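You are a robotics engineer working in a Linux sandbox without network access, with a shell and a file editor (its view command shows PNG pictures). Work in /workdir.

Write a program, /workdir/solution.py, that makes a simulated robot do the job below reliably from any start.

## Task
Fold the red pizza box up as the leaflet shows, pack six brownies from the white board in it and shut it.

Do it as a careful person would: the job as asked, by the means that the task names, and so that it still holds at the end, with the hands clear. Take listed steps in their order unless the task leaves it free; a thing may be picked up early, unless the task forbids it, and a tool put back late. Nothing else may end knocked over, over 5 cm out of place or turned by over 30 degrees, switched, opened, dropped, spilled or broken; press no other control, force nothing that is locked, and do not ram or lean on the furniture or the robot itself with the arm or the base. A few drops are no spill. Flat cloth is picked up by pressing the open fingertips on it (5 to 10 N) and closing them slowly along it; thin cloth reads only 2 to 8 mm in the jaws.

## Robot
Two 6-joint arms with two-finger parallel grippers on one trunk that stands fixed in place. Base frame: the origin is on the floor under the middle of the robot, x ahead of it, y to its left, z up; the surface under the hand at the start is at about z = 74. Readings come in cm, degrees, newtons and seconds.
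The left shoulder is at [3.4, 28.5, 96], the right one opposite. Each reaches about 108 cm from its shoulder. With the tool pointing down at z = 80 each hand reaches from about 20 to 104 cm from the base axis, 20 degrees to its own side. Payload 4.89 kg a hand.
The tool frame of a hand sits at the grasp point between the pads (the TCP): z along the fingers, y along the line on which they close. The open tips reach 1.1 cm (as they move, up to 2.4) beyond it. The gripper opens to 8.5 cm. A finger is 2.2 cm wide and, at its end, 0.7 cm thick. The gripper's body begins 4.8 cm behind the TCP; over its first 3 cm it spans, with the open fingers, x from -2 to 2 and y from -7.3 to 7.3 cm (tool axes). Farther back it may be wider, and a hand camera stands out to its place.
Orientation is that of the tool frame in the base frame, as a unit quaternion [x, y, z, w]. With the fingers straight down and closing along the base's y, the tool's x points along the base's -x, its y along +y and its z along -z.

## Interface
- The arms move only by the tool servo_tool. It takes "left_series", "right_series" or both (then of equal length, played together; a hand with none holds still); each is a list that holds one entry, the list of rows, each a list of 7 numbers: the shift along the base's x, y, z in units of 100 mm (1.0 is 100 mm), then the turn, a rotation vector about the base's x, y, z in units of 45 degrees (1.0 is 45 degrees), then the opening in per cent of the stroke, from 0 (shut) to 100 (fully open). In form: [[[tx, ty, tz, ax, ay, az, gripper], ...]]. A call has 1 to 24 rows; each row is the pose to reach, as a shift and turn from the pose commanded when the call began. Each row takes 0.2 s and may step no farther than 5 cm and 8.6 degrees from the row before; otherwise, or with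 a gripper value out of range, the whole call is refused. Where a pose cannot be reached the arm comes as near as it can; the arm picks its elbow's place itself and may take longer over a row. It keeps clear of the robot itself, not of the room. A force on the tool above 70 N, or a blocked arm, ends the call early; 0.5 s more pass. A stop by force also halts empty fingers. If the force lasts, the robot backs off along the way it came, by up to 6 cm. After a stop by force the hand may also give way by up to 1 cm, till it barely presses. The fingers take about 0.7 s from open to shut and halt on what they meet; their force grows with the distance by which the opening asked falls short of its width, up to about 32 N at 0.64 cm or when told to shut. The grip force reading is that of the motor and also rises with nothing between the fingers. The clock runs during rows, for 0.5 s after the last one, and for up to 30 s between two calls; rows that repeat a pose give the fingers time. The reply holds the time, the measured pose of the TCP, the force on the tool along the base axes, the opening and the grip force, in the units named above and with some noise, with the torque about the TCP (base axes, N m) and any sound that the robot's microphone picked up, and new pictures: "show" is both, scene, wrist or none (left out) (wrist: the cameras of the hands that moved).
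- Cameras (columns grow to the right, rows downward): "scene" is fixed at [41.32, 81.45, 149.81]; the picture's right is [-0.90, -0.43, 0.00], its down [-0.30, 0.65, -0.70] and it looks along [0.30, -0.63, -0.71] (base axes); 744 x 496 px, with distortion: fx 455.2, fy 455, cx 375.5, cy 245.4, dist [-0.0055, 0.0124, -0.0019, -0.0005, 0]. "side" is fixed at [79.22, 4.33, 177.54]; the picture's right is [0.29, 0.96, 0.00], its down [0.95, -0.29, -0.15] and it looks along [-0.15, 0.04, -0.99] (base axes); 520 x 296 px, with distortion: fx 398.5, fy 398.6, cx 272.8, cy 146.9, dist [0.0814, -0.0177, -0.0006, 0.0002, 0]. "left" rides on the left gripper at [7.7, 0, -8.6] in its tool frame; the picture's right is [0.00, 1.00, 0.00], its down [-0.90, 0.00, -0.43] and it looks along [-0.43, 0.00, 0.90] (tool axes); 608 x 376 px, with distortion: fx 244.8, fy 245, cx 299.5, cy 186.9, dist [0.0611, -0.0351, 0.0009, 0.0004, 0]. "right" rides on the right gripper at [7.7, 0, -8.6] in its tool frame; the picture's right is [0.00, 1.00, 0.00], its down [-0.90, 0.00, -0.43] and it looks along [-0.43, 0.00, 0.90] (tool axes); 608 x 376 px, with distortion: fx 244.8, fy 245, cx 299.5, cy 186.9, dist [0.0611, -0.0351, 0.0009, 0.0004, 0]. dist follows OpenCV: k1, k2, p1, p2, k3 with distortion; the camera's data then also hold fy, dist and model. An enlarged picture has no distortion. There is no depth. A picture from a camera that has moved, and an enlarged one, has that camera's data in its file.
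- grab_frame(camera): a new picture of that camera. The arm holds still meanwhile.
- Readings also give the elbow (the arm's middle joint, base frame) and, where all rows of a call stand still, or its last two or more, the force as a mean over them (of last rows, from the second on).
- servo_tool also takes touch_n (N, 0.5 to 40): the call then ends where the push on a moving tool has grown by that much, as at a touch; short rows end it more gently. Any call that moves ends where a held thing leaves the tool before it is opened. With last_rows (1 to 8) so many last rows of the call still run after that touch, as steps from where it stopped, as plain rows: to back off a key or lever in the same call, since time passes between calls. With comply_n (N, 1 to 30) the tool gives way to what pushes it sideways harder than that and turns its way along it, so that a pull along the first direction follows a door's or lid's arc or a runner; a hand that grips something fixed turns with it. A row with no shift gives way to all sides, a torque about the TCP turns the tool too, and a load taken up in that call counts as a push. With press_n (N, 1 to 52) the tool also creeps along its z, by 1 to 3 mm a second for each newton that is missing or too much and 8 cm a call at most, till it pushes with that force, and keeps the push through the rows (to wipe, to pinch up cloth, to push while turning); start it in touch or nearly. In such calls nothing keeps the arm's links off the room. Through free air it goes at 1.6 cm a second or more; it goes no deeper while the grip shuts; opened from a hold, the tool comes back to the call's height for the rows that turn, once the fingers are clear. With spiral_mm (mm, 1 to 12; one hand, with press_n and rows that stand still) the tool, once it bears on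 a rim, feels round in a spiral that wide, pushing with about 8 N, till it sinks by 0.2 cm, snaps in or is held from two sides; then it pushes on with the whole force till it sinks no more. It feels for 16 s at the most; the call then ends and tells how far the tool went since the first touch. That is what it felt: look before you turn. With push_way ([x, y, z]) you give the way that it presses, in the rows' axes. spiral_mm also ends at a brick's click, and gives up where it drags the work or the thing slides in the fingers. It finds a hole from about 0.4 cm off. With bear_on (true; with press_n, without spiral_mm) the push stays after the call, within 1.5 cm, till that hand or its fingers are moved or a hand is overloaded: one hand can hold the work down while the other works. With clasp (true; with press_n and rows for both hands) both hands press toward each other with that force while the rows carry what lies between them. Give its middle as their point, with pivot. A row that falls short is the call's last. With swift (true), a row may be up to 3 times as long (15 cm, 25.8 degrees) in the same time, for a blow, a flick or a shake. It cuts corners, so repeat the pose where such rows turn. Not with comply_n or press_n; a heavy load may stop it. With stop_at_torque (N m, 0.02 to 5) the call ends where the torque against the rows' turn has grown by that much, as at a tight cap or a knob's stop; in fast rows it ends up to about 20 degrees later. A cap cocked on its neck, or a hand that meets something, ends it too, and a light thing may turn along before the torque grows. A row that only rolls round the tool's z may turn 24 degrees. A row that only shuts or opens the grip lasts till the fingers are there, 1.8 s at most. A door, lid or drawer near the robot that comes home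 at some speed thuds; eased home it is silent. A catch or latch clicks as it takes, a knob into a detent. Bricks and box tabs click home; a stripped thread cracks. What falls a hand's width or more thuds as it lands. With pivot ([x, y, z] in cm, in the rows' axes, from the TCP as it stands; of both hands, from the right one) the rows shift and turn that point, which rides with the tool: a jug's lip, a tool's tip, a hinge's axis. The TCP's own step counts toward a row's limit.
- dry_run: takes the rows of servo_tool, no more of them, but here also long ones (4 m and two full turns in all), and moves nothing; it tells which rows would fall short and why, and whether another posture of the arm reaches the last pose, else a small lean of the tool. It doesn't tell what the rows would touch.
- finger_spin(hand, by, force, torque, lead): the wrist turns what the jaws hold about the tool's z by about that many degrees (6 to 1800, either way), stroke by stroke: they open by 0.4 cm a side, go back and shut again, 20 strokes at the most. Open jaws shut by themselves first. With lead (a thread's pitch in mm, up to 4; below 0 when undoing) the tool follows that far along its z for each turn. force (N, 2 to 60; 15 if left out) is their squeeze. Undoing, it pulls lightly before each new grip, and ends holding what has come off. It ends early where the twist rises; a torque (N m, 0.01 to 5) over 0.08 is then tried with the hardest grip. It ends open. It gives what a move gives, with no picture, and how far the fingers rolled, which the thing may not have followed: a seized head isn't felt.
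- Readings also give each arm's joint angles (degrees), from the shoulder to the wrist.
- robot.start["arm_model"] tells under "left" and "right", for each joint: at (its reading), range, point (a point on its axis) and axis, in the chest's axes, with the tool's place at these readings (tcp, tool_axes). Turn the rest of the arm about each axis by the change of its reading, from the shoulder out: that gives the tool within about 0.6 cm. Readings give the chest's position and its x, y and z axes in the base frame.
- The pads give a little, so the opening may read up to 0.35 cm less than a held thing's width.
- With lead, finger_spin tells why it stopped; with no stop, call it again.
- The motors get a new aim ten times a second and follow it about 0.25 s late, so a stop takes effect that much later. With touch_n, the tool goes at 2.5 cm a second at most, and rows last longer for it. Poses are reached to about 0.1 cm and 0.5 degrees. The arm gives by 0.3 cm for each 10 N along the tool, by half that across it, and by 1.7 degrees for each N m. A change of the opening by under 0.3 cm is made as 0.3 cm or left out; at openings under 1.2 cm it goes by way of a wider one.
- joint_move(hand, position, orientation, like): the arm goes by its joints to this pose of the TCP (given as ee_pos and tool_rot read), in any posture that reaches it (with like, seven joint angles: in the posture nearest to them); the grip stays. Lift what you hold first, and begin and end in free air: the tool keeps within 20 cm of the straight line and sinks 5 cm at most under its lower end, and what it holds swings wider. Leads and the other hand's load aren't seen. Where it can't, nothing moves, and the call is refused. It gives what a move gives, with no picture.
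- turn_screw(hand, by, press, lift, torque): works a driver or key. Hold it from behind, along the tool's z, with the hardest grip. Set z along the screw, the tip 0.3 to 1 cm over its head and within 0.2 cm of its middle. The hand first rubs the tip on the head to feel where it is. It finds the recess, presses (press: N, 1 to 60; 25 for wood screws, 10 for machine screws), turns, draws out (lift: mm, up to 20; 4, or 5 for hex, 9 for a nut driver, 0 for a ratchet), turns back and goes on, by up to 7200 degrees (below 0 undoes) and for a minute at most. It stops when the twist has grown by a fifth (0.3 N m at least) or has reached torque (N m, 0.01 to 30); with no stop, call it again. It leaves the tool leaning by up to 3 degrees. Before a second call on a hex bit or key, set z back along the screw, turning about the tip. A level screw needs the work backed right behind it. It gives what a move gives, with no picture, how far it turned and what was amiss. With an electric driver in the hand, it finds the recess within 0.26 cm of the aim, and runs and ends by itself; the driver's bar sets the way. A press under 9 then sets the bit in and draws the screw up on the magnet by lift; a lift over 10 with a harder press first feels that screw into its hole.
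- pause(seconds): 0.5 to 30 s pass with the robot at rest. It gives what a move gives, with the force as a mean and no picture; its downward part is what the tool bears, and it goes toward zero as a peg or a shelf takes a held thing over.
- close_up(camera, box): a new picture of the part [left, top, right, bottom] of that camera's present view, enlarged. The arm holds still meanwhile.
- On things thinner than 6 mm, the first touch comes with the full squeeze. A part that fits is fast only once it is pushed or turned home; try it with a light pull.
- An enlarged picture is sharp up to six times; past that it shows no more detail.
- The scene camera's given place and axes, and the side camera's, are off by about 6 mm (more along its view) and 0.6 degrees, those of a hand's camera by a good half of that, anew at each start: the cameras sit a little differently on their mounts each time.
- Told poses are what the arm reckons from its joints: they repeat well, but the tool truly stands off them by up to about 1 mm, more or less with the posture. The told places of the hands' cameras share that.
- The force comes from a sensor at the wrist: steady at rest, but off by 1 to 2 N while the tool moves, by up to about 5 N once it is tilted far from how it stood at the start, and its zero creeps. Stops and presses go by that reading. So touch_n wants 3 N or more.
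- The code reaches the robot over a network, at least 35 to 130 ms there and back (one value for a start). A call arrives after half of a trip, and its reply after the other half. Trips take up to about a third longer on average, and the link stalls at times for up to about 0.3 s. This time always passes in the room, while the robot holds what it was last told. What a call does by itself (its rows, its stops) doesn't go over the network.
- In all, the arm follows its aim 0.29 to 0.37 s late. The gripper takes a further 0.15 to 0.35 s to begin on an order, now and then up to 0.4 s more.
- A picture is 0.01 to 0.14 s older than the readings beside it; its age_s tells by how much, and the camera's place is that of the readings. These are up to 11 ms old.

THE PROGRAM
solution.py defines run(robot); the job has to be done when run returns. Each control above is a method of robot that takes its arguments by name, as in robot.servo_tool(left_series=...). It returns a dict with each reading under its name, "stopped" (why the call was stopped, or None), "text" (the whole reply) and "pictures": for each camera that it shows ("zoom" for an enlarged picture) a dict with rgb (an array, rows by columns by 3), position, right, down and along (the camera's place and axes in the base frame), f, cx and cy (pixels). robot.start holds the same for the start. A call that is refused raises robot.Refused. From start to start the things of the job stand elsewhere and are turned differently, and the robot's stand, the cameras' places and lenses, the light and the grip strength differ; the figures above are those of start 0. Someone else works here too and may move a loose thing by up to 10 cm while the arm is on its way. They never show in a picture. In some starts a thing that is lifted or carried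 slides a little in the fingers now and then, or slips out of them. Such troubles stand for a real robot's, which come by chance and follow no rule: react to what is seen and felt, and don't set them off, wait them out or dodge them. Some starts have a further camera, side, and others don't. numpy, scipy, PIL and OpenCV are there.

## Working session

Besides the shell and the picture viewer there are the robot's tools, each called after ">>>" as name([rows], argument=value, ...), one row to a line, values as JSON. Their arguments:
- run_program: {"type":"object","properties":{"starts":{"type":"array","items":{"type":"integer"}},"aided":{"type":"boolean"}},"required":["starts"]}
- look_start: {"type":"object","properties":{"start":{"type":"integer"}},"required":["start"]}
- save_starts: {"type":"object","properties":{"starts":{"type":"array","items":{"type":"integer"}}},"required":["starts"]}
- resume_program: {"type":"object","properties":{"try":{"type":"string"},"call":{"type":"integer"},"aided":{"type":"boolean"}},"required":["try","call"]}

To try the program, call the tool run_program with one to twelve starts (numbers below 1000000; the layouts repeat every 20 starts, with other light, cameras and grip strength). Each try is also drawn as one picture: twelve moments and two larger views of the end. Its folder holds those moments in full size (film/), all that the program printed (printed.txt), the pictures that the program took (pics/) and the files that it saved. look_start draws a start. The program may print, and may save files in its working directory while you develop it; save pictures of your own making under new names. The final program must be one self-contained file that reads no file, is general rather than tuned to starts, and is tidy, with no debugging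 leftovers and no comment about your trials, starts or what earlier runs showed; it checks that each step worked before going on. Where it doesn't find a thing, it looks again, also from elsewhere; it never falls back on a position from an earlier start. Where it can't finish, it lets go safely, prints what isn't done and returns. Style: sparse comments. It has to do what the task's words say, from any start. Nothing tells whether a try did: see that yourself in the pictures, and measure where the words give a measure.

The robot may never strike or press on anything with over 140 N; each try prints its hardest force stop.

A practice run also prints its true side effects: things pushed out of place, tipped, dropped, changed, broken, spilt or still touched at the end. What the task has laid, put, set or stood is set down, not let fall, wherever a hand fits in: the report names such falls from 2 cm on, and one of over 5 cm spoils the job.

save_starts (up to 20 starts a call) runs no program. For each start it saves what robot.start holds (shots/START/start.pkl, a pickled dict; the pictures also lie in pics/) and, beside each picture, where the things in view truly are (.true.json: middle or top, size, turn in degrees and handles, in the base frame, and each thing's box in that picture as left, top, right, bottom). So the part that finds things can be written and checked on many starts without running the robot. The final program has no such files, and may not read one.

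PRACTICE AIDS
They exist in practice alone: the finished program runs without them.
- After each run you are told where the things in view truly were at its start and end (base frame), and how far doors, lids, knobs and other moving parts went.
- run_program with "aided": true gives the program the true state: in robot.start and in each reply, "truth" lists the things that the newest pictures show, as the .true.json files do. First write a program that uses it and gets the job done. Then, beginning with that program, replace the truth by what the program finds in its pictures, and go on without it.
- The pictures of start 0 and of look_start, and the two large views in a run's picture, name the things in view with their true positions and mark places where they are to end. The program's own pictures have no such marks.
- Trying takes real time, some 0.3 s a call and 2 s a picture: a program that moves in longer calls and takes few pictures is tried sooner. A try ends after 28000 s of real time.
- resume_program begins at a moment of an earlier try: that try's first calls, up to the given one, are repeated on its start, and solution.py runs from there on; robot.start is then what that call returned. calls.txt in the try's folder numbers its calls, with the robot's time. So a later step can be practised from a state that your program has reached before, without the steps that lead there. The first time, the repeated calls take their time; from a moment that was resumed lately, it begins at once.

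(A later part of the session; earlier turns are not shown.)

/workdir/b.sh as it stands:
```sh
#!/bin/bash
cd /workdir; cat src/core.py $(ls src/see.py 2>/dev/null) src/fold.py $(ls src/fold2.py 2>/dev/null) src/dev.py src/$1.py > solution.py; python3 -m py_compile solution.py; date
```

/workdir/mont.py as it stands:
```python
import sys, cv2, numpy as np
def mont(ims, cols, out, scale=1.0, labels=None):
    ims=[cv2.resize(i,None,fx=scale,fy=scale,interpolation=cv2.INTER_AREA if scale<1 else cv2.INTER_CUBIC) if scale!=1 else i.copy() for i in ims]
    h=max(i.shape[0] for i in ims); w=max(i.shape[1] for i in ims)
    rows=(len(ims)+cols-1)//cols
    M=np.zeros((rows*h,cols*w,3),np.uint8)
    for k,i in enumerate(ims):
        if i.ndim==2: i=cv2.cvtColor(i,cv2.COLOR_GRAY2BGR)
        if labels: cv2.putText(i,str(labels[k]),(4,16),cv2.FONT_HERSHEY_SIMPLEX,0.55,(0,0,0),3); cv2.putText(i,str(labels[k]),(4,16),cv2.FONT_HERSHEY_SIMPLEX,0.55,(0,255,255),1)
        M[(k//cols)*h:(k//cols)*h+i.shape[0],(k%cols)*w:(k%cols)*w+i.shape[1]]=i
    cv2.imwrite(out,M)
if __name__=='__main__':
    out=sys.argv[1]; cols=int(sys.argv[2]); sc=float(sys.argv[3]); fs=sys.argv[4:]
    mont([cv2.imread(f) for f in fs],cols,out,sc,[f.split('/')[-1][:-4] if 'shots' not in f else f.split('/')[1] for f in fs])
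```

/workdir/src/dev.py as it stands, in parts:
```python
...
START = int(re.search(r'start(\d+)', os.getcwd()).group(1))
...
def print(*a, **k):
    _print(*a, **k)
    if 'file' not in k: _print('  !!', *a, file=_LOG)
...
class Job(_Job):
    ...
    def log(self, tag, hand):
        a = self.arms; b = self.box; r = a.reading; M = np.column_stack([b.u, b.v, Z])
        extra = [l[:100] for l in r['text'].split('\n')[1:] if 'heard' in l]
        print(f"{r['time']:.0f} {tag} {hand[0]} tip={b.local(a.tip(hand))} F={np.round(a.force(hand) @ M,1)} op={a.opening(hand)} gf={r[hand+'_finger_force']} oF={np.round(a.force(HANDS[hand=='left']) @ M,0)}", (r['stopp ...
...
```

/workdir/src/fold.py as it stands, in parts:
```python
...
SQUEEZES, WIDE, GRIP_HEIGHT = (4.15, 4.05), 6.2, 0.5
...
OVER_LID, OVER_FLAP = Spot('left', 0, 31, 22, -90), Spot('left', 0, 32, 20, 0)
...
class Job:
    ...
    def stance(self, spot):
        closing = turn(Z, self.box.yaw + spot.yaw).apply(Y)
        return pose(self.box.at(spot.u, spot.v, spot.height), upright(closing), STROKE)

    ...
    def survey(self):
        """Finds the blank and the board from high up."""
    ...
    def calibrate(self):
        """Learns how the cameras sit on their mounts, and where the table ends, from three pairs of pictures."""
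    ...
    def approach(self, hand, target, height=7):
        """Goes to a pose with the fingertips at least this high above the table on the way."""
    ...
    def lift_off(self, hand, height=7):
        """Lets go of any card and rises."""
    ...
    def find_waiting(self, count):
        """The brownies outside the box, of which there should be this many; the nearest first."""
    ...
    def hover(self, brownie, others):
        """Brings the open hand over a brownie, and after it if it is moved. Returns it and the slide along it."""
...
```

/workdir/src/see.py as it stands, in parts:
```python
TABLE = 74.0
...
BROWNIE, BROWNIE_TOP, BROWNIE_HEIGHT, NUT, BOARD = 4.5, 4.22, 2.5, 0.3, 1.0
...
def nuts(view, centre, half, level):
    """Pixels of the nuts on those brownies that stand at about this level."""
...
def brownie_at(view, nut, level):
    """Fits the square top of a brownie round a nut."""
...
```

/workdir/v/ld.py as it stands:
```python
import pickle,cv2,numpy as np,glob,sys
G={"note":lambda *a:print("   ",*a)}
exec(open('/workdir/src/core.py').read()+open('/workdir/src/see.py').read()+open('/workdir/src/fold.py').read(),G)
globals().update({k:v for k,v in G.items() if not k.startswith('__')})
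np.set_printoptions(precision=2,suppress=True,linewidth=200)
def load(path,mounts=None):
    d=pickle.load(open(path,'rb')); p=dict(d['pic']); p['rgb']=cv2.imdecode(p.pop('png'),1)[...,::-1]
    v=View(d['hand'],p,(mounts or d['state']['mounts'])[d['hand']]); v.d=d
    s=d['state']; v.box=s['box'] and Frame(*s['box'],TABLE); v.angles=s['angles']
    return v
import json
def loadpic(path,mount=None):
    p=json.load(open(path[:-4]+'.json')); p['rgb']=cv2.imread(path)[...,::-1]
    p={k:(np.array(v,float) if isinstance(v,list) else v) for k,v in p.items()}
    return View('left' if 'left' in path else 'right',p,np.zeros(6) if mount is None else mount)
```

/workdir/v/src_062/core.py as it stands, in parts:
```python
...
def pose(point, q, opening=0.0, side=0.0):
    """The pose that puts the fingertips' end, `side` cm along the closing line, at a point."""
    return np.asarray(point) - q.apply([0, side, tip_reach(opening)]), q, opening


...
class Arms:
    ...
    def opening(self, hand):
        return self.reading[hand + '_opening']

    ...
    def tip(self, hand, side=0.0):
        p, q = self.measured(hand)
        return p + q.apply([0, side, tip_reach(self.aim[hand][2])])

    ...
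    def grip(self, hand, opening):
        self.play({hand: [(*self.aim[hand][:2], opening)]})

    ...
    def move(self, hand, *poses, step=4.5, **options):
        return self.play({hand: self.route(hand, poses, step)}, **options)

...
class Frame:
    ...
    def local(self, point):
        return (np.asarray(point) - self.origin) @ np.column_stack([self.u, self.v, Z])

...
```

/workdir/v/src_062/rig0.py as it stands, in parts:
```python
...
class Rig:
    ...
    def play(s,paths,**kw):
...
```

View /tmp/m.png

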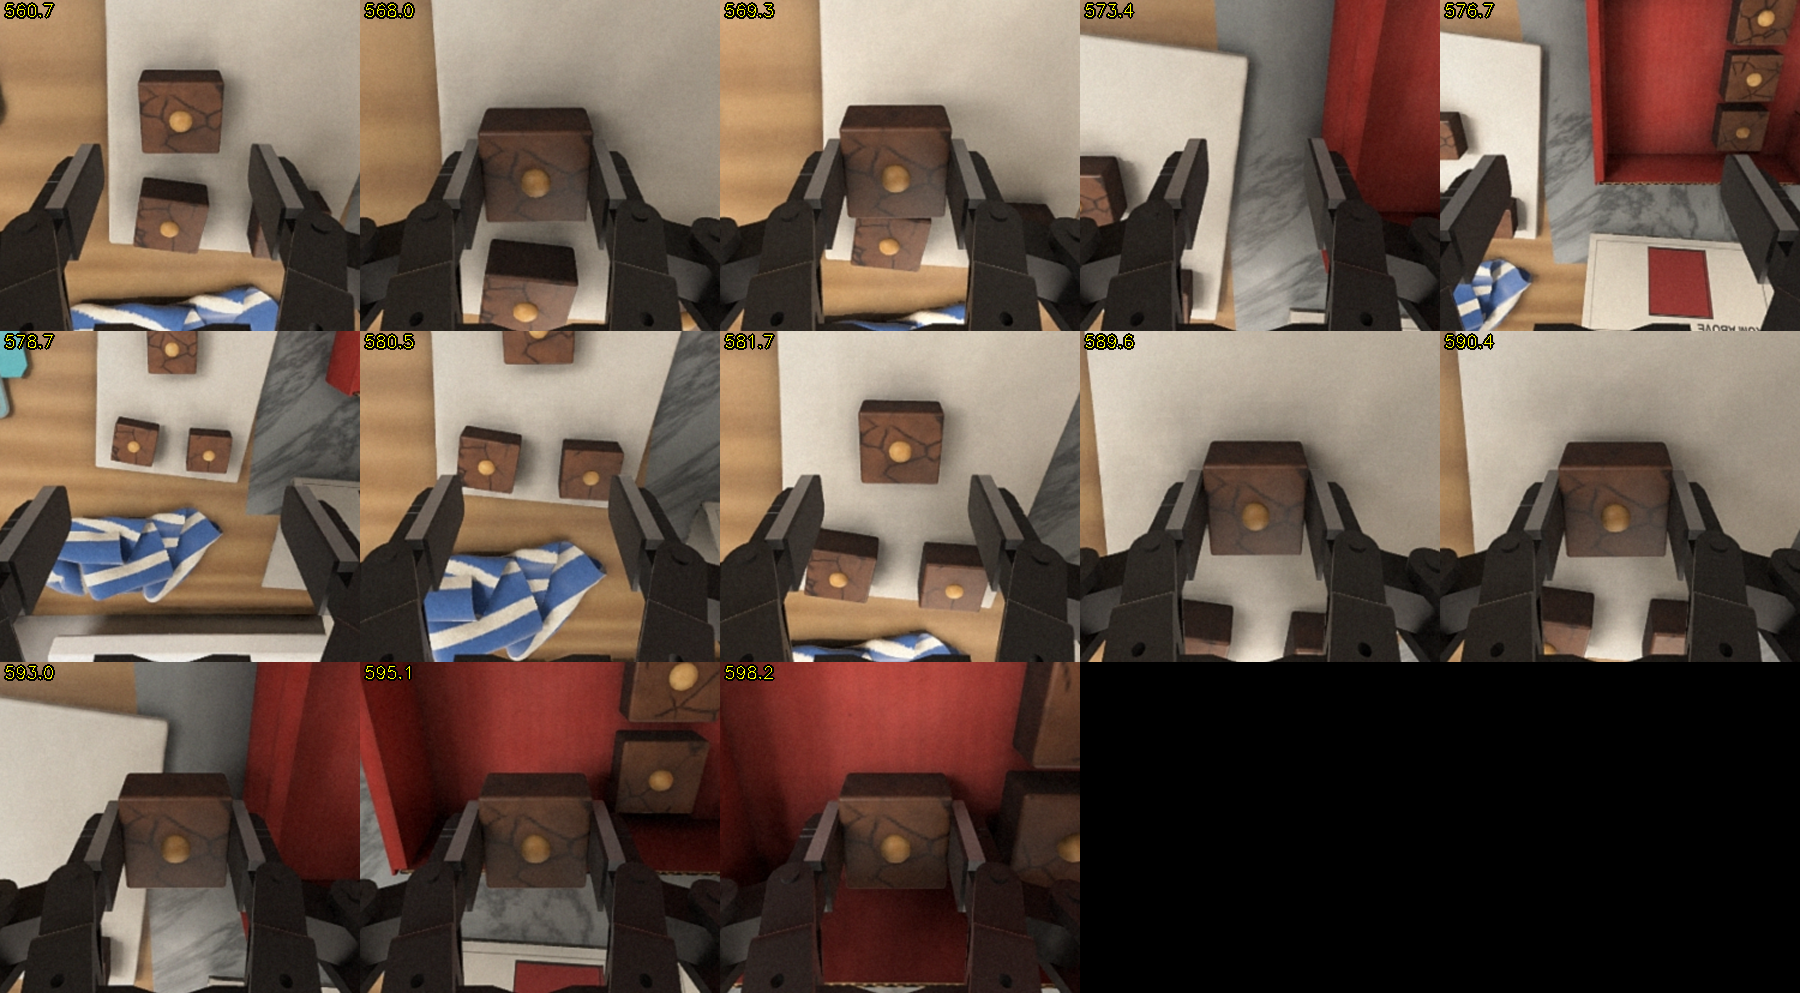

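```bash
cd /workdir && grep -v "look#\|nut \[\|waiting" runs/063_start22/log.txt | grep -B7 -A3 "op=3.57" | cut -c1-140; awk '($2>503 && $2<511)||($2>802 && $2<811)' runs/063_start22/calls.txt; python3 - <<'E'
import re,glob,collections
R=[]
for d in sorted(glob.glob('/workdir/runs/063*')+glob.glob('/workdir/runs/052*')+glob.glob('/workdir/runs/048*')):
    C=[(float(l.split()[1]),l.split()[3]) for l in open(d+'/calls.txt') if l[0].isdigit()]
    for l in open(d+'/log.txt'):
        m=re.match(r'(\d+) brownie r .*op=([\d.]+) gf=([\d.]+)',l)
        if m:
            t=int(m.group(1)); ks=[k for k,c in enumerate(C) if abs(c[0]-t)<=0.55 and c[1]=='servo_tool']
            if ks: k=ks[0]; R.append((float(m.group(2)),float(m.group(3)),round(C[k][0]-C[k-1][0],1),round(C[k-1][0]-C[k-2][0],1)))
R.sort()
print(R[:22]); print(R[-12:])
import numpy as np
A=np.array(R); 
for lo,hi in ((4.08,4.14),(4.14,4.19),(4.19,4.25),(4.25,4.5)):
    s=A[(A[:,0]>=lo)&(A[:,0]<hi)]; print(lo,hi,len(s),np.percentile(s[:,2],[0,10,50,90,100]),np.percentile(s[:,3],[0,10,50,90,100]))
E
```

```text
    DROP 1 8 [-0.   -9.8   8.51]
  !! brownie: it slipped from the fingers
    over 0.94 side [47.92 -3.76 74.3 ] [-0.1  0.1  0. ] 90.0
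    hover 0 6.2 []
489 ground r tip=[ 0.54 -7.59  0.32] F=[0.2 0.4 0.8] op=6.23 gf=0.2 oF=[-1.  1.  0.] stopped in row 15 (right hand): the force on the tool c
493 brownie r tip=[ 0.42 -7.5   0.85] F=[-0.1 -0.2  0.5] op=4.22 gf=1.4 oF=[-1.  1.  0.] 
500 set r tip=[ -4.21 -20.96   1.54] F=[0.2 0.1 0. ] op=4.22 gf=1.1 oF=[-1.  1.  1.] 
509 brownie r tip=[ -4.2  -20.68   2.73] F=[ 2.7 -0.3  2.8] op=3.57 gf=8.6 oF=[-1.  1.  1.] 
513 rolled r tip=[ -4.17 -21.45   2.34] F=[-3.   3.1 -1.2] op=4.26 gf=0.6 oF=[-1.  1.  1.] 
    over 0.94 bottom [ 43.07 -16.89  74.3 ] [0.  0.1 0. ] 90.0
    hover 0 6.2 []
--
    hover 0 6.2 [array([-0.23, -0.01])]
779 ground r tip=[ -4.33 -21.11   1.  ] F=[0.3 0.8 2. ] op=6.23 gf=0.1 oF=[-0.  1.  1.] stopped in row 14 (right hand): the force on the too
783 brownie r tip=[ -4.34 -21.12   1.51] F=[-0.   0.1  0.4] op=4.22 gf=1.0 oF=[-1.  1.  1.] 
790 set r tip=[ 5.4  -2.61  0.85] F=[-0.4  0.7  0.2] op=4.22 gf=1.6 oF=[-1.  1.  0.] 
    over 0.66565907 top [ 43.83 -25.22  75.  ] [-0.15 -0.05  0.  ] 7.5
    hover 0 6.2 [array([-0.18, -0.01])]
803 ground r tip=[ -3.5  -28.95   1.02] F=[0.4 0.1 1.7] op=6.19 gf=0.1 oF=[-1.  1.  1.] stopped in row 14 (right hand): the force on the too
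808 brownie r tip=[ -3.39 -29.02   1.57] F=[0.1 0.2 0.5] op=3.57 gf=7.9 oF=[-1.  1.  1.] 
    slid 809.0 [ -3.41 -29.     2.65]
    DROP 2 9 [ -3.41 -28.99   8.79]
  !! brownie: it slipped from the fingers
306 504.5 s servo_tool
307 506.0 s servo_tool
308 508.8 s servo_tool
309 509.8 s servo_tool
522 803.1 s servo_tool
523 804.0 s servo_tool
524 805.5 s servo_tool
525 808.1 s servo_tool
526 808.2 s grab_frame
527 809.0 s servo_tool
528 809.1 s grab_frame
[(3.57, 7.9, 2.6, 1.5), (3.57, 8.6, 2.8, 1.5), (3.6, 8.8, 2.1, 1.4), (3.97, 5.9, 1.5, 1.7), (3.99, 2.2, 1.6, 1.5), (4.03, 1.2, 1.6, 1.5), (4.03, 1.7, 1.5, 1.6), (4.03, 1.8, 1.6, 1.6), (4.03, 2.1, 1.6, 1.6), (4.03, 2.3, 2.3, 1.7), (4.05, 1.7, 1.5, 1.5), (4.05, 1.9, 1.5, 1.6), (4.05, 2.0, 1.5, 1.7), (4.05, 2.1, 1.5, 1.6), (4.05, 2.2, 0.9, 0.7), (4.05, 2.2, 1.5, 1.7), (4.07, 1.6, 1.4, 1.5), (4.07, 2.0, 1.4, 1.5), (4.07, 2.0, 1.5, 1.5), (4.08, 1.3, 1.5, 1.6), (4.08, 1.4, 1.6, 1.6), (4.08, 1.6, 1.5, 1.6)]
[(4.26, 1.9, 1.5, 1.5), (4.26, 2.1, 1.4, 1.5), (4.26, 5.3, 2.0, 2.2), (4.28, 2.7, 1.5, 1.5), (4.29, 1.4, 1.0, 2.1), (4.29, 1.4, 1.4, 1.5), (4.29, 2.5, 1.5, 1.6), (4.29, 2.8, 1.5, 1.6), (4.29, 10.1, 2.4, 1.5), (4.32, 2.1, 1.5, 1.4), (4.32, 2.1, 1.5, 1.4), (4.33, 3.1, 1.7, 2.3)]
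4.08 4.14 36 [0.9 1.5 1.5 1.6 1.7] [1.2 1.5 1.6 1.7 2. ]
4.14 4.19 64 [0.9 1.5 1.5 1.6 2.3] [0.8 1.5 1.6 1.7 2.3]
4.19 4.25 200 [0.8 1.4 1.5 1.6 2.7] [1.4  1.49 1.6  1.7  2.3 ]
4.25 4.5 17 [0.9  1.   1.5  1.82 2.4 ] [1.4  1.46 1.5  2.2  2.3 ]
```

```bash
cd /workdir && cat > src/p1.py <<'E'
def main(robot):
    job = Job(robot); job.snaps = False; arms = job.arms
    job.survey(); job.calibrate()
    job.approach('left', job.stance(OVER_FLAP))
    waiting = job.find_waiting(6)
    brownie, slide = job.hover(waiting[-1], waiting[:-1])
    (_, q, wide), tip = arms.aim['right'], arms.tip('right')
    ground = np.append(tip[:2], TABLE + BOARD)
    around = lambda o: pose(ground + GRIP_HEIGHT * Z, q, o)
    arms.move('right', around(wide), step=1)
    for k in range(90):
        arms.move('right', around(5.0))
        s = ''
        if START % 2:
            t = arms.reading['time']; arms.play({'right': [around(4.5)] * 2})
            s = f" mid {arms.opening('right')} {arms.reading['time'] - t:.1f}"
        t = arms.reading['time']; arms.play({'right': [around(4.15)] * 4})
        print(f"SQ {START % 2} {arms.opening('right')} {arms.reading['right_finger_force']} {arms.reading['time'] - t:.1f}{s}", file=_LOG)
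    arms.grip('right', 6); job.lift_off('right')
E
./b.sh p1; python3 - <<'E'
import sys; sys.path.insert(0,'/workdir/v'); sys.path.insert(0,'/workdir')
from ld import *
from mont import mont
ims=[];L=[]
for s,t0,t1 in ((23,560,600),(27,470,495),(27,655,700)):
  n=0
  for f in sorted(glob.glob(f'runs/063_start{s}/view*.pkl')):
    d=pickle.load(open(f,'rb'))
    if t0<d['time']<t1 and abs(d['aim']['right'][2]-6.2)<0.1 and d['aim']['right'][0][2]>83 and n<(2 if t0<600 else 3):
        v=load(f); n+=1
        c=[brownie_at(v,nut,l) for l in (74.3,75) for nut in nuts(v,v.eye,5,l)]
        print(f,[(round(float(b.score),2),v.box.local(b.foot).round(1).tolist()) for b in c])
        ims.append(cv2.imdecode(d['pic']['png'],1)[:200,180:420]); L.append(f"{s} {d['time']:.0f}")
mont(ims,4,'/tmp/m.png',2,L)
E
```

```text
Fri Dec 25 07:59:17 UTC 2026
runs/063_start23/view082.pkl [(0.45, [3.0, -20.5, 0.3]), (0.51, [2.8, -20.6, 1.0])]
runs/063_start23/view084.pkl [(0.26, [-2.5, -20.1, 0.3]), (0.3, [-2.5, -20.3, 1.0])]
runs/063_start27/view064.pkl [(0.2, [-2.6, -13.3, 0.3]), (0.15, [-2.8, -13.3, 1.0])]
runs/063_start27/view067.pkl [(0.2, [-2.6, -13.3, 0.3]), (0.14, [-2.8, -13.4, 1.0])]
runs/063_start27/view121.pkl [(0.2, [2.4, -14.9, 0.3]), (0.28, [1.9, -14.9, 1.0])]
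runs/063_start27/view130.pkl [(0.22, [0.1, -23.9, 0.3]), (0.21, [-0.3, -23.8, 1.0])]
runs/063_start27/view133.pkl [(0.23, [0.2, -23.8, 0.3]), (0.2, [-0.2, -23.7, 1.0])]
```

View /tmp/m.png

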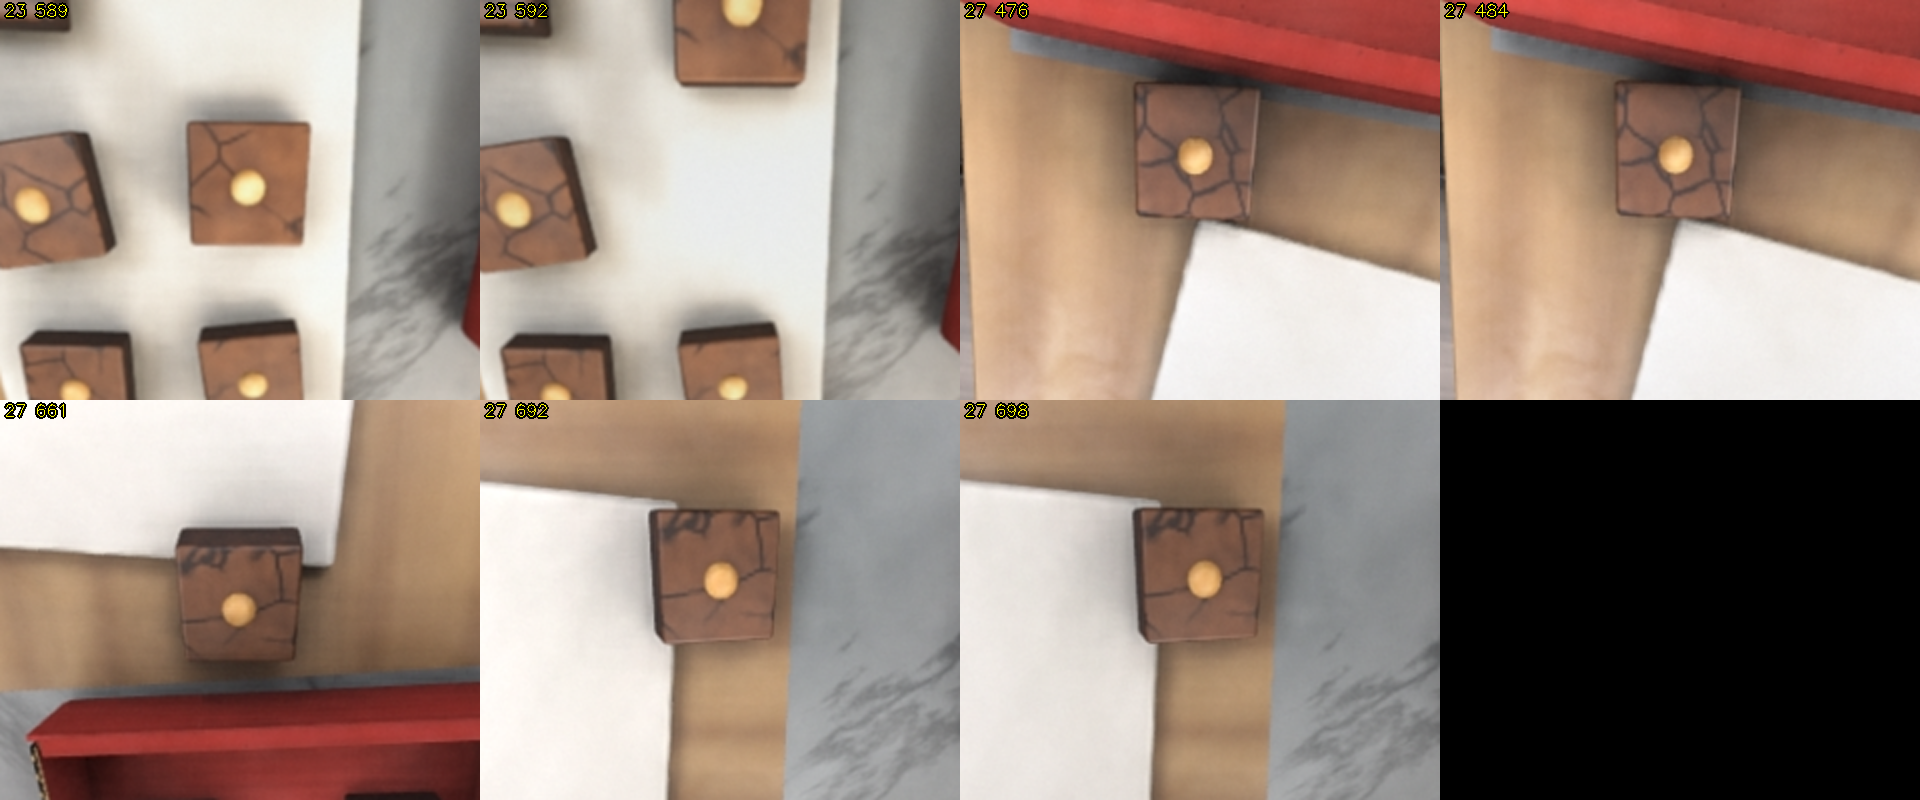

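>>> run_program(starts=[21,22,23,24,25,26], aided=true)

```text
start 21: the program ran to its end; ended at 433 s after 302 calls; force stops 0; side effects: none; picture: runs/064_start21/film.png
truly, at the start (base frame, cm): red pizza box middle [56.5, 30.4, 74.1], turned -3.0 degrees; brownie middle [69.3, -5.4, 76.2], turned 85.0 degrees; red pizza box inside top [56.5, 30.6, 74.3], turned -3.0 degrees; brownie middle [53.5, -3.2, 76.2], turned 80.0 degrees; brownie middle [52.4, -11.1, 76.2], turned 77.0 degrees; brownie middle [68.2, -13.3, 76.2], turned 78.0 degrees; brownie middle [60.3, -12.2, 76.2], turned 87.0 degrees; brownie middle [61.4, -4.3, 76.2], turned 84.0 degrees; red pizza box front wall middle [55.8, 17.9, 74.1], turned to -0.0 degrees (shut 90.0, open 0.0); red pizza box wall top middle [55.7, 15.1, 74.1], turned to -0.0 degrees (shut 90.0, open 0.0); red pizza box left front ear middle [43.8, 18.4, 74.1], turned to -0.0 degrees (shut 90.0, open 0.0); red pizza box inner wall middle [55.5, 12.4, 74.1], turned to 0.0 degrees (shut 90.0, open 0.0); red pizza box left side middle [44.5, 31.1, 74.1], turned to 0.0 degrees (shut 90.0, open 0.0); red pizza box right front ear middle [67.8, 17.0, 74.1], turned to -0.0 degrees (shut 90.0, open 0.0); red pizza box right side middle [68.6, 29.7, 74.1], turned to 0.0 degrees (shut 90.0, open 0.0); skinning box front clip middle [57.0, -25.1, 74.6], turned to 0.0 degrees (shut 0.0, open 90.0)
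truly, at the end (base frame, cm): red pizza box middle [56.5, 30.4, 74.1], turned -3.0 degrees; brownie middle [69.4, -5.4, 76.2], turned 85.0 degrees; red pizza box inside top [56.5, 30.6, 74.3], turned -3.0 degrees; brownie middle [53.5, -3.2, 76.2], turned 80.0 degrees; brownie middle [52.4, -11.1, 76.2], turned 77.0 degrees; brownie middle [68.4, -13.5, 76.2], turned 78.0 degrees; brownie middle [60.3, -12.2, 76.2], turned 87.0 degrees; brownie middle [61.4, -4.3, 76.2], turned 84.0 degrees; white board middle [60.9, -8.3, 74.5], turned -98.0 degrees; skinning box front clip middle [57.0, -25.1, 74.6], turned to 0.0 degrees (shut 0.0, open 90.0); tea towel middle [85.5, -17.1, 76.0], its own corners [[86.9, -31.7, 74.1], [91.7, -18.0, 74.1], [80.2, -5.9, 74.1], [80.5, -16.1, 76.4]], 21% lying open; skinning box left clip middle [67.3, -32.5, 74.6], turned to 0.0 degrees (shut 0.0, open 90.0); red pizza box lid flap middle [58.5, 66.6, 74.1], turned to 0.0 degrees (shut 90.0, open 0.0); red pizza box lid middle [57.9, 55.0, 74.1], turned to 0.0 degrees (shut 90.0, open 0.0); skinning box lid middle [57.0, -32.5, 75.7], turned -180.0 degrees; red pizza box right lid wing middle [69.0, 54.7, 74.1], turned to 0.0 degrees (shut 90.0, open 0.0)
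truly, parts that move: red pizza box front wall turns from 90 (shut) to 0 (open) degrees: -0 at the start, -0 to -0 on the way, -0 at the end; red pizza box wall top turns from 90 (shut) to 0 (open) degrees: -0 at the start, -0 to -0 on the way, -0 at the end; red pizza box left front ear turns from 90 (shut) to 0 (open) degrees: -0 at the start, -0 to -0 on the way, -0 at the end; red pizza box inner wall turns from 90 (shut) to 0 (open) degrees: 0 at the start, 0 to 0 on the way, 0 at the end; red pizza box left side turns from 90 (shut) to 0 (open) degrees: 0 at the start, 0 to 0 on the way, 0 at the end; red pizza box right front ear turns from 90 (shut) to 0 (open) degrees: -0 at the start, -0 to -0 on the way, -0 at the end; red pizza box right side turns from 90 (shut) to 0 (open) degrees: 0 at the start, 0 to 0 on the way, 0 at the end; skinning box front clip turns from 0 (shut) to 90 (open) degrees: 0 at the start, 0 to 0 on the way, 0 at the end

start 22: the program ran to its end; ended at 326 s after 221 calls; force stops 0; side effects: none; picture: runs/064_start22/film.png
truly, at the start (base frame, cm): red pizza box middle [52.2, 15.9, 74.1], turned 0.0 degrees; brownie middle [44.0, -25.3, 76.2], turned -82.0 degrees; red pizza box inside top [52.2, 16.0, 74.3], turned 0.0 degrees; brownie middle [51.3, -16.6, 76.2], turned -80.0 degrees; brownie middle [43.3, -17.3, 76.2], turned -89.0 degrees; brownie middle [52.0, -24.6, 76.2], turned -83.0 degrees; brownie middle [59.9, -23.8, 76.2], turned -87.0 degrees; brownie middle [59.2, -15.9, 76.2], turned -90.0 degrees; skinning box front clip middle [52.0, -40.1, 74.6], turned to 0.0 degrees (shut 0.0, open 90.0); skinning box left clip middle [62.4, -47.5, 74.6], turned to 0.0 degrees (shut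 0.0, open 90.0); skinning box lid middle [52.0, -47.5, 75.7], turned -180.0 degrees; red pizza box front wall middle [52.2, 3.3, 74.1], turned to -0.0 degrees (shut 90.0, open 0.0); skinning box back clip middle [52.0, -54.8, 74.6], turned to 0.0 degrees (shut 0.0, open 90.0); red pizza box wall top middle [52.2, 0.5, 74.1], turned to -0.0 degrees (shut 90.0, open 0.0); red pizza box right side middle [64.3, 15.9, 74.1], turned to 0.0 degrees (shut 90.0, open 0.0); leaflet middle [80.3, 8.2, 87.3], turned -90.0 degrees
truly, at the end (base frame, cm): red pizza box middle [52.2, 15.9, 74.1], turned 0.0 degrees; brownie middle [44.3, -25.2, 76.2], turned -82.0 degrees; red pizza box inside top [52.2, 16.0, 74.3], turned 0.0 degrees; brownie middle [51.3, -16.6, 76.2], turned -80.0 degrees; brownie middle [43.3, -17.3, 76.2], turned -89.0 degrees; brownie middle [52.0, -24.6, 76.2], turned -83.0 degrees; brownie middle [59.9, -23.8, 76.2], turned -87.0 degrees; brownie middle [59.2, -15.9, 76.2], turned -90.0 degrees; white board middle [51.6, -20.6, 74.5], turned 95.0 degrees; skinning box front clip middle [52.0, -40.1, 74.6], turned to 0.0 degrees (shut 0.0, open 90.0); red pizza box lid flap middle [52.2, 52.1, 74.1], turned to 0.0 degrees (shut 90.0, open 0.0); red pizza box lid middle [52.2, 40.5, 74.1], turned to 0.0 degrees (shut 90.0, open 0.0); skinning box right clip middle [41.7, -47.5, 74.6], turned to 0.0 degrees (shut 0.0, open 90.0); red pizza box left lid wing middle [41.1, 40.8, 74.1], turned to 0.0 degrees (shut 90.0, open 0.0); red pizza box right lid wing middle [63.3, 40.8, 74.1], turned to 0.0 degrees (shut 90.0, open 0.0); skinning box lid middle [52.0, -47.5, 75.7], turned -180.0 degrees
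truly, parts that move: skinning box front clip turns from 0 (shut) to 90 (open) degrees: 0 at the start, 0 to 0 on the way, 0 at the end; skinning box left clip turns from 0 (shut) to 90 (open) degrees: 0 at the start, 0 to 0 on the way, 0 at the end; red pizza box front wall turns from 90 (shut) to 0 (open) degrees: -0 at the start, -0 to -0 on the way, -0 at the end; skinning box back clip turns from 0 (shut) to 90 (open) degrees: 0 at the start, 0 to 0 on the way, 0 at the end; red pizza box wall top turns from 90 (shut) to 0 (open) degrees: -0 at the start, -0 to -0 on the way, -0 at the end; red pizza box right side turns from 90 (shut) to 0 (open) degrees: 0 at the start, 0 to 0 on the way, 0 at the end; red pizza box right front ear turns from 90 (shut) to 0 (open) degrees: -0 at the start, -0 to -0 on the way, -0 at the end; red pizza box left back ear turns from 90 (shut) to 0 (open) degrees: 0 at the start, 0 to 0 on the way, 0 at the end

start 23: the program ran to its end; ended at 450 s after 298 calls; force stops 0; side effects: none; picture: runs/064_start23/film.png
truly, at the start (base frame, cm): red pizza box middle [60.9, 14.8, 74.1], turned -2.0 degrees; brownie middle [47.8, -22.4, 76.2], turned 88.0 degrees; red pizza box inside top [60.9, 15.0, 74.3], turned -2.0 degrees; brownie middle [55.8, -21.9, 76.2], turned 98.0 degrees; brownie middle [63.8, -21.5, 76.2], turned 89.0 degrees; brownie middle [47.3, -14.4, 76.2], turned 91.0 degrees; brownie middle [55.3, -13.9, 76.2], turned 95.0 degrees; brownie middle [63.3, -13.5, 76.2], turned 96.0 degrees; leaflet middle [85.4, 16.0, 87.3], turned -93.0 degrees; skinning box front clip middle [57.0, -35.1, 74.6], turned to 0.0 degrees (shut 0.0, open 90.0); skinning box lid middle [57.0, -42.5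, 75.7], turned -180.0 degrees; red pizza box right side middle [72.9, 14.4, 74.1], turned to 0.0 degrees (shut 90.0, open 0.0); red pizza box back wall middle [61.3, 27.4, 74.1], turned to -0.0 degrees (shut 90.0, open 0.0); red pizza box right back ear middle [73.3, 26.9, 74.1], turned to 0.0 degrees (shut 90.0, open 0.0); skinning box left clip middle [67.3, -42.5, 74.6], turned to 0.0 degrees (shut 0.0, open 90.0); skinning box right clip middle [46.7, -42.5, 74.6], turned to 0.0 degrees (shut 0.0, open 90.0)
truly, at the end (base frame, cm): red pizza box middle [60.9, 14.8, 74.1], turned -2.0 degrees; brownie middle [47.9, -22.3, 76.2], turned 88.0 degrees; red pizza box inside top [60.9, 15.0, 74.3], turned -2.0 degrees; brownie middle [55.8, -21.9, 76.2], turned 98.0 degrees; brownie middle [63.8, -21.5, 76.2], turned 89.0 degrees; brownie middle [47.3, -14.4, 76.2], turned 91.0 degrees; brownie middle [55.3, -13.9, 76.2], turned 95.0 degrees; brownie middle [63.3, -13.5, 76.2], turned 96.0 degrees; white board middle [55.6, -17.9, 74.5], turned -87.0 degrees; skinning box front clip middle [57.0, -35.1, 74.6], turned to 0.0 degrees (shut 0.0, open 90.0); red pizza box lid flap middle [62.1, 51.0, 74.1], turned to 0.0 degrees (shut 90.0, open 0.0); skinning box right clip middle [46.7, -42.5, 74.6], turned to 0.0 degrees (shut 0.0, open 90.0); red pizza box lid middle [61.7, 39.4, 74.1], turned to 0.0 degrees (shut 90.0, open 0.0); skinning box lid middle [57.0, -42.5, 75.7], turned -180.0 degrees; red pizza box inner wall middle [60.3, -3.2, 74.1], turned to 0.0 degrees (shut 90.0, open 0.0); red pizza box right lid wing middle [72.8, 39.4, 74.1], turned to 0.0 degrees (shut 90.0, open 0.0)
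truly, parts that move: skinning box front clip turns from 0 (shut) to 90 (open) degrees: 0 at the start, 0 to 0 on the way, 0 at the end; red pizza box right side turns from 90 (shut) to 0 (open) degrees: 0 at the start, 0 to 0 on the way, 0 at the end; red pizza box back wall turns from 90 (shut) to 0 (open) degrees: -0 at the start, -0 to -0 on the way, -0 at the end; red pizza box right back ear turns from 90 (shut) to 0 (open) degrees: 0 at the start, 0 to 0 on the way, 0 at the end; skinning box left clip turns from 0 (shut) to 90 (open) degrees: 0 at the start, 0 to 0 on the way, 0 at the end; skinning box right clip turns from 0 (shut) to 90 (open) degrees: 0 at the start, 0 to 0 on the way, 0 at the end; red pizza box left back ear turns from 90 (shut) to 0 (open) degrees: 0 at the start, 0 to 0 on the way, 0 at the end; red pizza box left side turns from 90 (shut) to 0 (open) degrees: 0 at the start, 0 to 0 on the way, 0 at the end

start 24: the program ran to its end; ended at 313 s after 209 calls; force stops 0; side effects: none; picture: runs/064_start24/film.png
truly, at the start (base frame, cm): red pizza box middle [68.6, 15.7, 74.1], turned 7.0 degrees; brownie middle [71.5, -24.5, 76.2], turned 86.0 degrees; red pizza box inside top [68.5, 15.9, 74.3], turned 7.0 degrees; brownie middle [64.7, -15.4, 76.2], turned 79.0 degrees; brownie middle [63.5, -23.3, 76.2], turned 76.0 degrees; brownie middle [80.5, -17.8, 76.2], turned 84.0 degrees; brownie middle [72.6, -16.6, 76.2], turned 83.0 degrees; brownie middle [79.4, -25.7, 76.2], turned 77.0 degrees; red pizza box back wall middle [66.9, 28.2, 74.1], turned to -0.0 degrees (shut 90.0, open 0.0); red pizza box right side middle [80.5, 17.3, 74.1], turned to 0.0 degrees (shut 90.0, open 0.0); red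 pizza box left side middle [56.6, 14.2, 74.1], turned to 0.0 degrees (shut 90.0, open 0.0); red pizza box right back ear middle [78.9, 29.7, 74.1], turned to 0.0 degrees (shut 90.0, open 0.0); red pizza box left back ear middle [55.0, 26.6, 74.1], turned to 0.0 degrees (shut 90.0, open 0.0); red pizza box front wall middle [70.2, 3.3, 74.1], turned to -0.0 degrees (shut 90.0, open 0.0); leaflet middle [95.1, 14.8, 87.3], turned -88.0 degrees; red pizza box wall top middle [70.5, 0.5, 74.1], turned to -0.0 degrees (shut 90.0, open 0.0)
truly, at the end (base frame, cm): red pizza box middle [68.6, 15.7, 74.1], turned 7.0 degrees; brownie middle [71.5, -24.5, 76.2], turned 86.0 degrees; red pizza box inside top [68.5, 15.9, 74.3], turned 7.0 degrees; brownie middle [64.7, -15.4, 76.2], turned 79.0 degrees; brownie middle [63.5, -23.3, 76.2], turned 76.0 degrees; brownie middle [80.6, -17.8, 76.2], turned 84.0 degrees; brownie middle [72.6, -16.6, 76.2], turned 83.0 degrees; brownie middle [79.8, -25.7, 76.2], turned 78.0 degrees; white board middle [72.0, -20.5, 74.5], turned -99.0 degrees; skinning box front clip middle [67.0, -35.1, 74.6], turned to 0.0 degrees (shut 0.0, open 90.0); tea towel middle [95.5, -27.1, 76.0], its own corners [[96.9, -41.7, 74.1], [101.7, -28.0, 74.1], [90.2, -15.9, 74.1], [90.5, -26.1, 76.4]], 21% lying open; skinning box left clip middle [77.3, -42.5, 74.6], turned to 0.0 degrees (shut 0.0, open 90.0); red pizza box lid flap middle [63.9, 51.7, 74.1], turned to 0.0 degrees (shut 90.0, open 0.0); red pizza box lid middle [65.4, 40.2, 74.1], turned to 0.0 degrees (shut 90.0, open 0.0); skinning box lid middle [67.0, -42.5, 75.7], turned -180.0 degrees; red pizza box right lid wing middle [76.4, 41.9, 74.1], turned to 0.0 degrees (shut 90.0,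 open 0.0)
truly, parts that move: red pizza box back wall turns from 90 (shut) to 0 (open) degrees: -0 at the start, -0 to -0 on the way, -0 at the end; red pizza box right side turns from 90 (shut) to 0 (open) degrees: 0 at the start, 0 to 0 on the way, 0 at the end; red pizza box left side turns from 90 (shut) to 0 (open) degrees: 0 at the start, 0 to 0 on the way, 0 at the end; red pizza box right back ear turns from 90 (shut) to 0 (open) degrees: 0 at the start, 0 to 0 on the way, 0 at the end; red pizza box left back ear turns from 90 (shut) to 0 (open) degrees: 0 at the start, 0 to 0 on the way, 0 at the end; red pizza box front wall turns from 90 (shut) to 0 (open) degrees: -0 at the start, -0 to -0 on the way, -0 at the end; red pizza box wall top turns from 90 (shut) to 0 (open) degrees: -0 at the start, -0 to -0 on the way, -0 at the end; skinning box right clip turns from 0 (shut) to 90 (open) degrees: 0 at the start, 0 to 0 on the way, 0 at the end

start 25: the program ran to its end; ended at 474 s after 315 calls; force stops 0; side effects: none; picture: runs/064_start25/film.png
truly, at the start (base frame, cm): red pizza box middle [61.2, 13.7, 74.1], turned 0.0 degrees; brownie middle [68.6, -29.0, 76.2], turned -106.0 degrees; red pizza box inside top [61.2, 13.8, 74.3], turned 0.0 degrees; brownie middle [61.0, -26.5, 76.2], turned -105.0 degrees; brownie middle [76.2, -31.4, 76.2], turned -110.0 degrees; brownie middle [78.6, -23.8, 76.2], turned -113.0 degrees; brownie middle [71.0, -21.3, 76.2], turned -103.0 degrees; brownie middle [63.4, -18.9, 76.2], turned -112.0 degrees; skinning box right clip middle [56.7, -47.5, 74.6], turned to 0.0 degrees (shut 0.0, open 90.0); skinning box lid middle [67.0, -47.5, 75.7], turned -180.0 degrees; skinning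 box front clip middle [67.0, -40.1, 74.6], turned to 0.0 degrees (shut 0.0, open 90.0); skinning box back clip middle [67.0, -54.8, 74.6], turned to 0.0 degrees (shut 0.0, open 90.0); skinning box left clip middle [77.4, -47.5, 74.6], turned to 0.0 degrees (shut 0.0, open 90.0); red pizza box left side middle [49.1, 13.7, 74.1], turned to -0.0 degrees (shut 90.0, open 0.0); red pizza box front wall middle [61.2, 1.1, 74.1], turned to -0.0 degrees (shut 90.0, open 0.0); red pizza box left front ear middle [49.1, 0.9, 74.1], turned to -0.0 degrees (shut 90.0, open 0.0)
truly, at the end (base frame, cm): red pizza box middle [61.2, 13.7, 74.1], turned 0.0 degrees; brownie middle [68.6, -29.0, 76.2], turned -106.0 degrees; red pizza box inside top [61.2, 13.8, 74.3], turned 0.0 degrees; brownie middle [61.0, -26.5, 76.2], turned -105.0 degrees; brownie middle [76.6, -31.8, 76.2], turned -110.0 degrees; brownie middle [78.6, -23.8, 76.2], turned -113.0 degrees; brownie middle [71.0, -21.3, 76.2], turned -103.0 degrees; brownie middle [63.4, -18.9, 76.2], turned -112.0 degrees; white board middle [69.8, -25.1, 74.5], turned 72.0 degrees; skinning box front clip middle [67.0, -40.1, 74.6], turned to 0.0 degrees (shut 0.0, open 90.0); skinning box left clip middle [77.4, -47.5, 74.6], turned to 0.0 degrees (shut 0.0, open 90.0); skinning box lid middle [67.0, -47.5, 75.7], turned -180.0 degrees; tea towel middle [95.5, -32.1, 76.0], its own corners [[96.9, -46.7, 74.1], [101.7, -33.0, 74.1], [90.2, -20.9, 74.1], [90.5, -31.1, 76.4]], 21% lying open; red pizza box lid flap middle [61.1, 49.9, 74.1], turned to 0.0 degrees (shut 90.0, open 0.0); red pizza box lid middle [61.1, 38.3, 74.1], turned to 0.0 degrees (shut 90.0, open 0.0); red pizza box left lid wing middle [50.0, 38.6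, 74.1], turned to 0.0 degrees (shut 90.0, open 0.0)
truly, parts that move: skinning box right clip turns from 0 (shut) to 90 (open) degrees: 0 at the start, 0 to 0 on the way, 0 at the end; skinning box front clip turns from 0 (shut) to 90 (open) degrees: 0 at the start, 0 to 0 on the way, 0 at the end; skinning box back clip turns from 0 (shut) to 90 (open) degrees: 0 at the start, 0 to 0 on the way, 0 at the end; skinning box left clip turns from 0 (shut) to 90 (open) degrees: 0 at the start, 0 to 0 on the way, 0 at the end; red pizza box left side turns from 90 (shut) to 0 (open) degrees: -0 at the start, -0 to -0 on the way, -0 at the end; red pizza box front wall turns from 90 (shut) to 0 (open) degrees: -0 at the start, -0 to -0 on the way, -0 at the end; red pizza box left front ear turns from 90 (shut) to 0 (open) degrees: -0 at the start, -0 to -0 on the way, -0 at the end; red pizza box wall top turns from 90 (shut) to 0 (open) degrees: -0 at the start, -0 to -0 on the way, -0 at the end

start 26: the program ran to its end; ended at 306 s after 203 calls; force stops 0; side effects: none; picture: runs/064_start26/film.png
truly, at the start (base frame, cm): red pizza box middle [57.2, 18.0, 74.1], turned 2.0 degrees; brownie middle [55.9, -10.4, 76.2], turned 173.0 degrees; red pizza box inside top [57.2, 18.1, 74.3], turned 2.0 degrees; brownie middle [47.9, -10.0, 76.2], turned -180.0 degrees; brownie middle [47.5, -18.0, 76.2], turned 179.0 degrees; brownie middle [55.1, -26.4, 76.2], turned 172.0 degrees; brownie middle [55.5, -18.4, 76.2], turned -178.0 degrees; brownie middle [47.1, -26.0, 76.2], turned 175.0 degrees; skinning box lid middle [57.0, -42.5, 75.7], turned -180.0 degrees; skinning box left clip middle [67.3, -42.5, 74.6], turned to 0.0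 degrees (shut 0.0, open 90.0); skinning box back clip middle [57.0, -49.9, 74.6], turned to 0.0 degrees (shut 0.0, open 90.0); red pizza box right side middle [69.2, 18.5, 74.1], turned to 0.0 degrees (shut 90.0, open 0.0); leaflet middle [85.1, 12.2, 87.3], turned -95.0 degrees; skinning box front clip middle [57.0, -35.1, 74.6], turned to 0.0 degrees (shut 0.0, open 90.0); red pizza box right back ear middle [68.7, 31.0, 74.1], turned to 0.0 degrees (shut 90.0, open 0.0); skinning box right clip middle [46.7, -42.5, 74.6], turned to 0.0 degrees (shut 0.0, open 90.0)
truly, at the end (base frame, cm): red pizza box middle [57.2, 18.0, 74.1], turned 2.0 degrees; brownie middle [55.9, -10.4, 76.2], turned 173.0 degrees; red pizza box inside top [57.2, 18.1, 74.3], turned 2.0 degrees; brownie middle [47.9, -10.0, 76.2], turned -180.0 degrees; brownie middle [47.5, -18.0, 76.2], turned 179.0 degrees; brownie middle [55.1, -26.4, 76.2], turned 172.0 degrees; brownie middle [55.5, -18.4, 76.2], turned -178.0 degrees; brownie middle [47.3, -25.9, 76.2], turned 176.0 degrees; white board middle [51.5, -18.2, 74.5], turned -3.0 degrees; skinning box front clip middle [57.0, -35.1, 74.6], turned to 0.0 degrees (shut 0.0, open 90.0); skinning box right clip middle [46.7, -42.5, 74.6], turned to 0.0 degrees (shut 0.0, open 90.0); skinning box lid middle [57.0, -42.5, 75.7], turned -180.0 degrees; red pizza box lid flap middle [55.7, 54.2, 74.1], turned to 0.0 degrees (shut 90.0, open 0.0); red pizza box lid middle [56.2, 42.6, 74.1], turned to 0.0 degrees (shut 90.0, open 0.0); red pizza box left lid wing middle [45.1, 42.5, 74.1], turned to 0.0 degrees (shut 90.0, open 0.0); red pizza box right lid wing middle [67.3, 43.4, 74.1], turned to 0.0 degrees (shut 90.0, open 0.0)
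truly, parts that move: skinning box left clip turns from 0 (shut) to 90 (open) degrees: 0 at the start, 0 to 0 on the way, 0 at the end; skinning box back clip turns from 0 (shut) to 90 (open) degrees: 0 at the start, 0 to 0 on the way, 0 at the end; red pizza box right side turns from 90 (shut) to 0 (open) degrees: 0 at the start, 0 to 0 on the way, 0 at the end; skinning box front clip turns from 0 (shut) to 90 (open) degrees: 0 at the start, 0 to 0 on the way, 0 at the end; red pizza box right back ear turns from 90 (shut) to 0 (open) degrees: 0 at the start, 0 to 0 on the way, 0 at the end; skinning box right clip turns from 0 (shut) to 90 (open) degrees: 0 at the start, 0 to 0 on the way, 0 at the end; red pizza box left back ear turns from 90 (shut) to 0 (open) degrees: 0 at the start, 0 to 0 on the way, 0 at the end; red pizza box left side turns from 90 (shut) to 0 (open) degrees: 0 at the start, 0 to 0 on the way, 0 at the end
```

```bash
cd /workdir && for s in 21 22 23 24 25 26; do echo "== $s"; grep "^SQ" runs/064_start$s/log.txt | awk '{print $3}' | sort -n | awk '{a[NR]=$1} END{print "op:",a[1],a[2],a[3],a[4],a[5],a[9],a[int(NR/2)],a[NR-3],a[NR]}'; grep "^SQ" runs/064_start$s/log.txt | awk '$3<3.98||$4>4||$3>4.3||($7&&($7<4.35||$7>4.65))'| head -12; done
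```

```text
== 21
op: 3.6 3.83 4.12 4.15 4.15 4.15 4.21 4.23 5.13
SQ 1 4.32 2.8 3.7 mid 4.47 1.5
SQ 1 5.13 0.2 2.2 mid 4.47 1.3
SQ 1 3.83 12.3 1.4 mid 4.47 1.7
SQ 1 3.6 7.7 2.3 mid 4.47 1.2
== 22
op: 3.65 3.91 4.07 4.14 4.14 4.14 4.22 4.26 4.26
SQ 0 3.65 9.6 2.2
SQ 0 3.91 13.6 2.1
== 23
op: 3.99 3.99 3.99 3.99 3.99 3.99 4.2 4.23 4.32
SQ 1 4.32 0.1 2.9 mid 4.47 1.6
== 24
op: 4.0 4.0 4.0 4.0 4.0 4.0 4.0 4.21 4.23
== 25
op: 4.05 4.05 4.05 4.05 4.05 4.08 4.21 4.24 4.32
SQ 1 4.32 3.3 3.5 mid 4.48 1.5
== 26
op: 4.03 4.03 4.03 4.03 4.03 4.03 4.13 4.19 4.19
```

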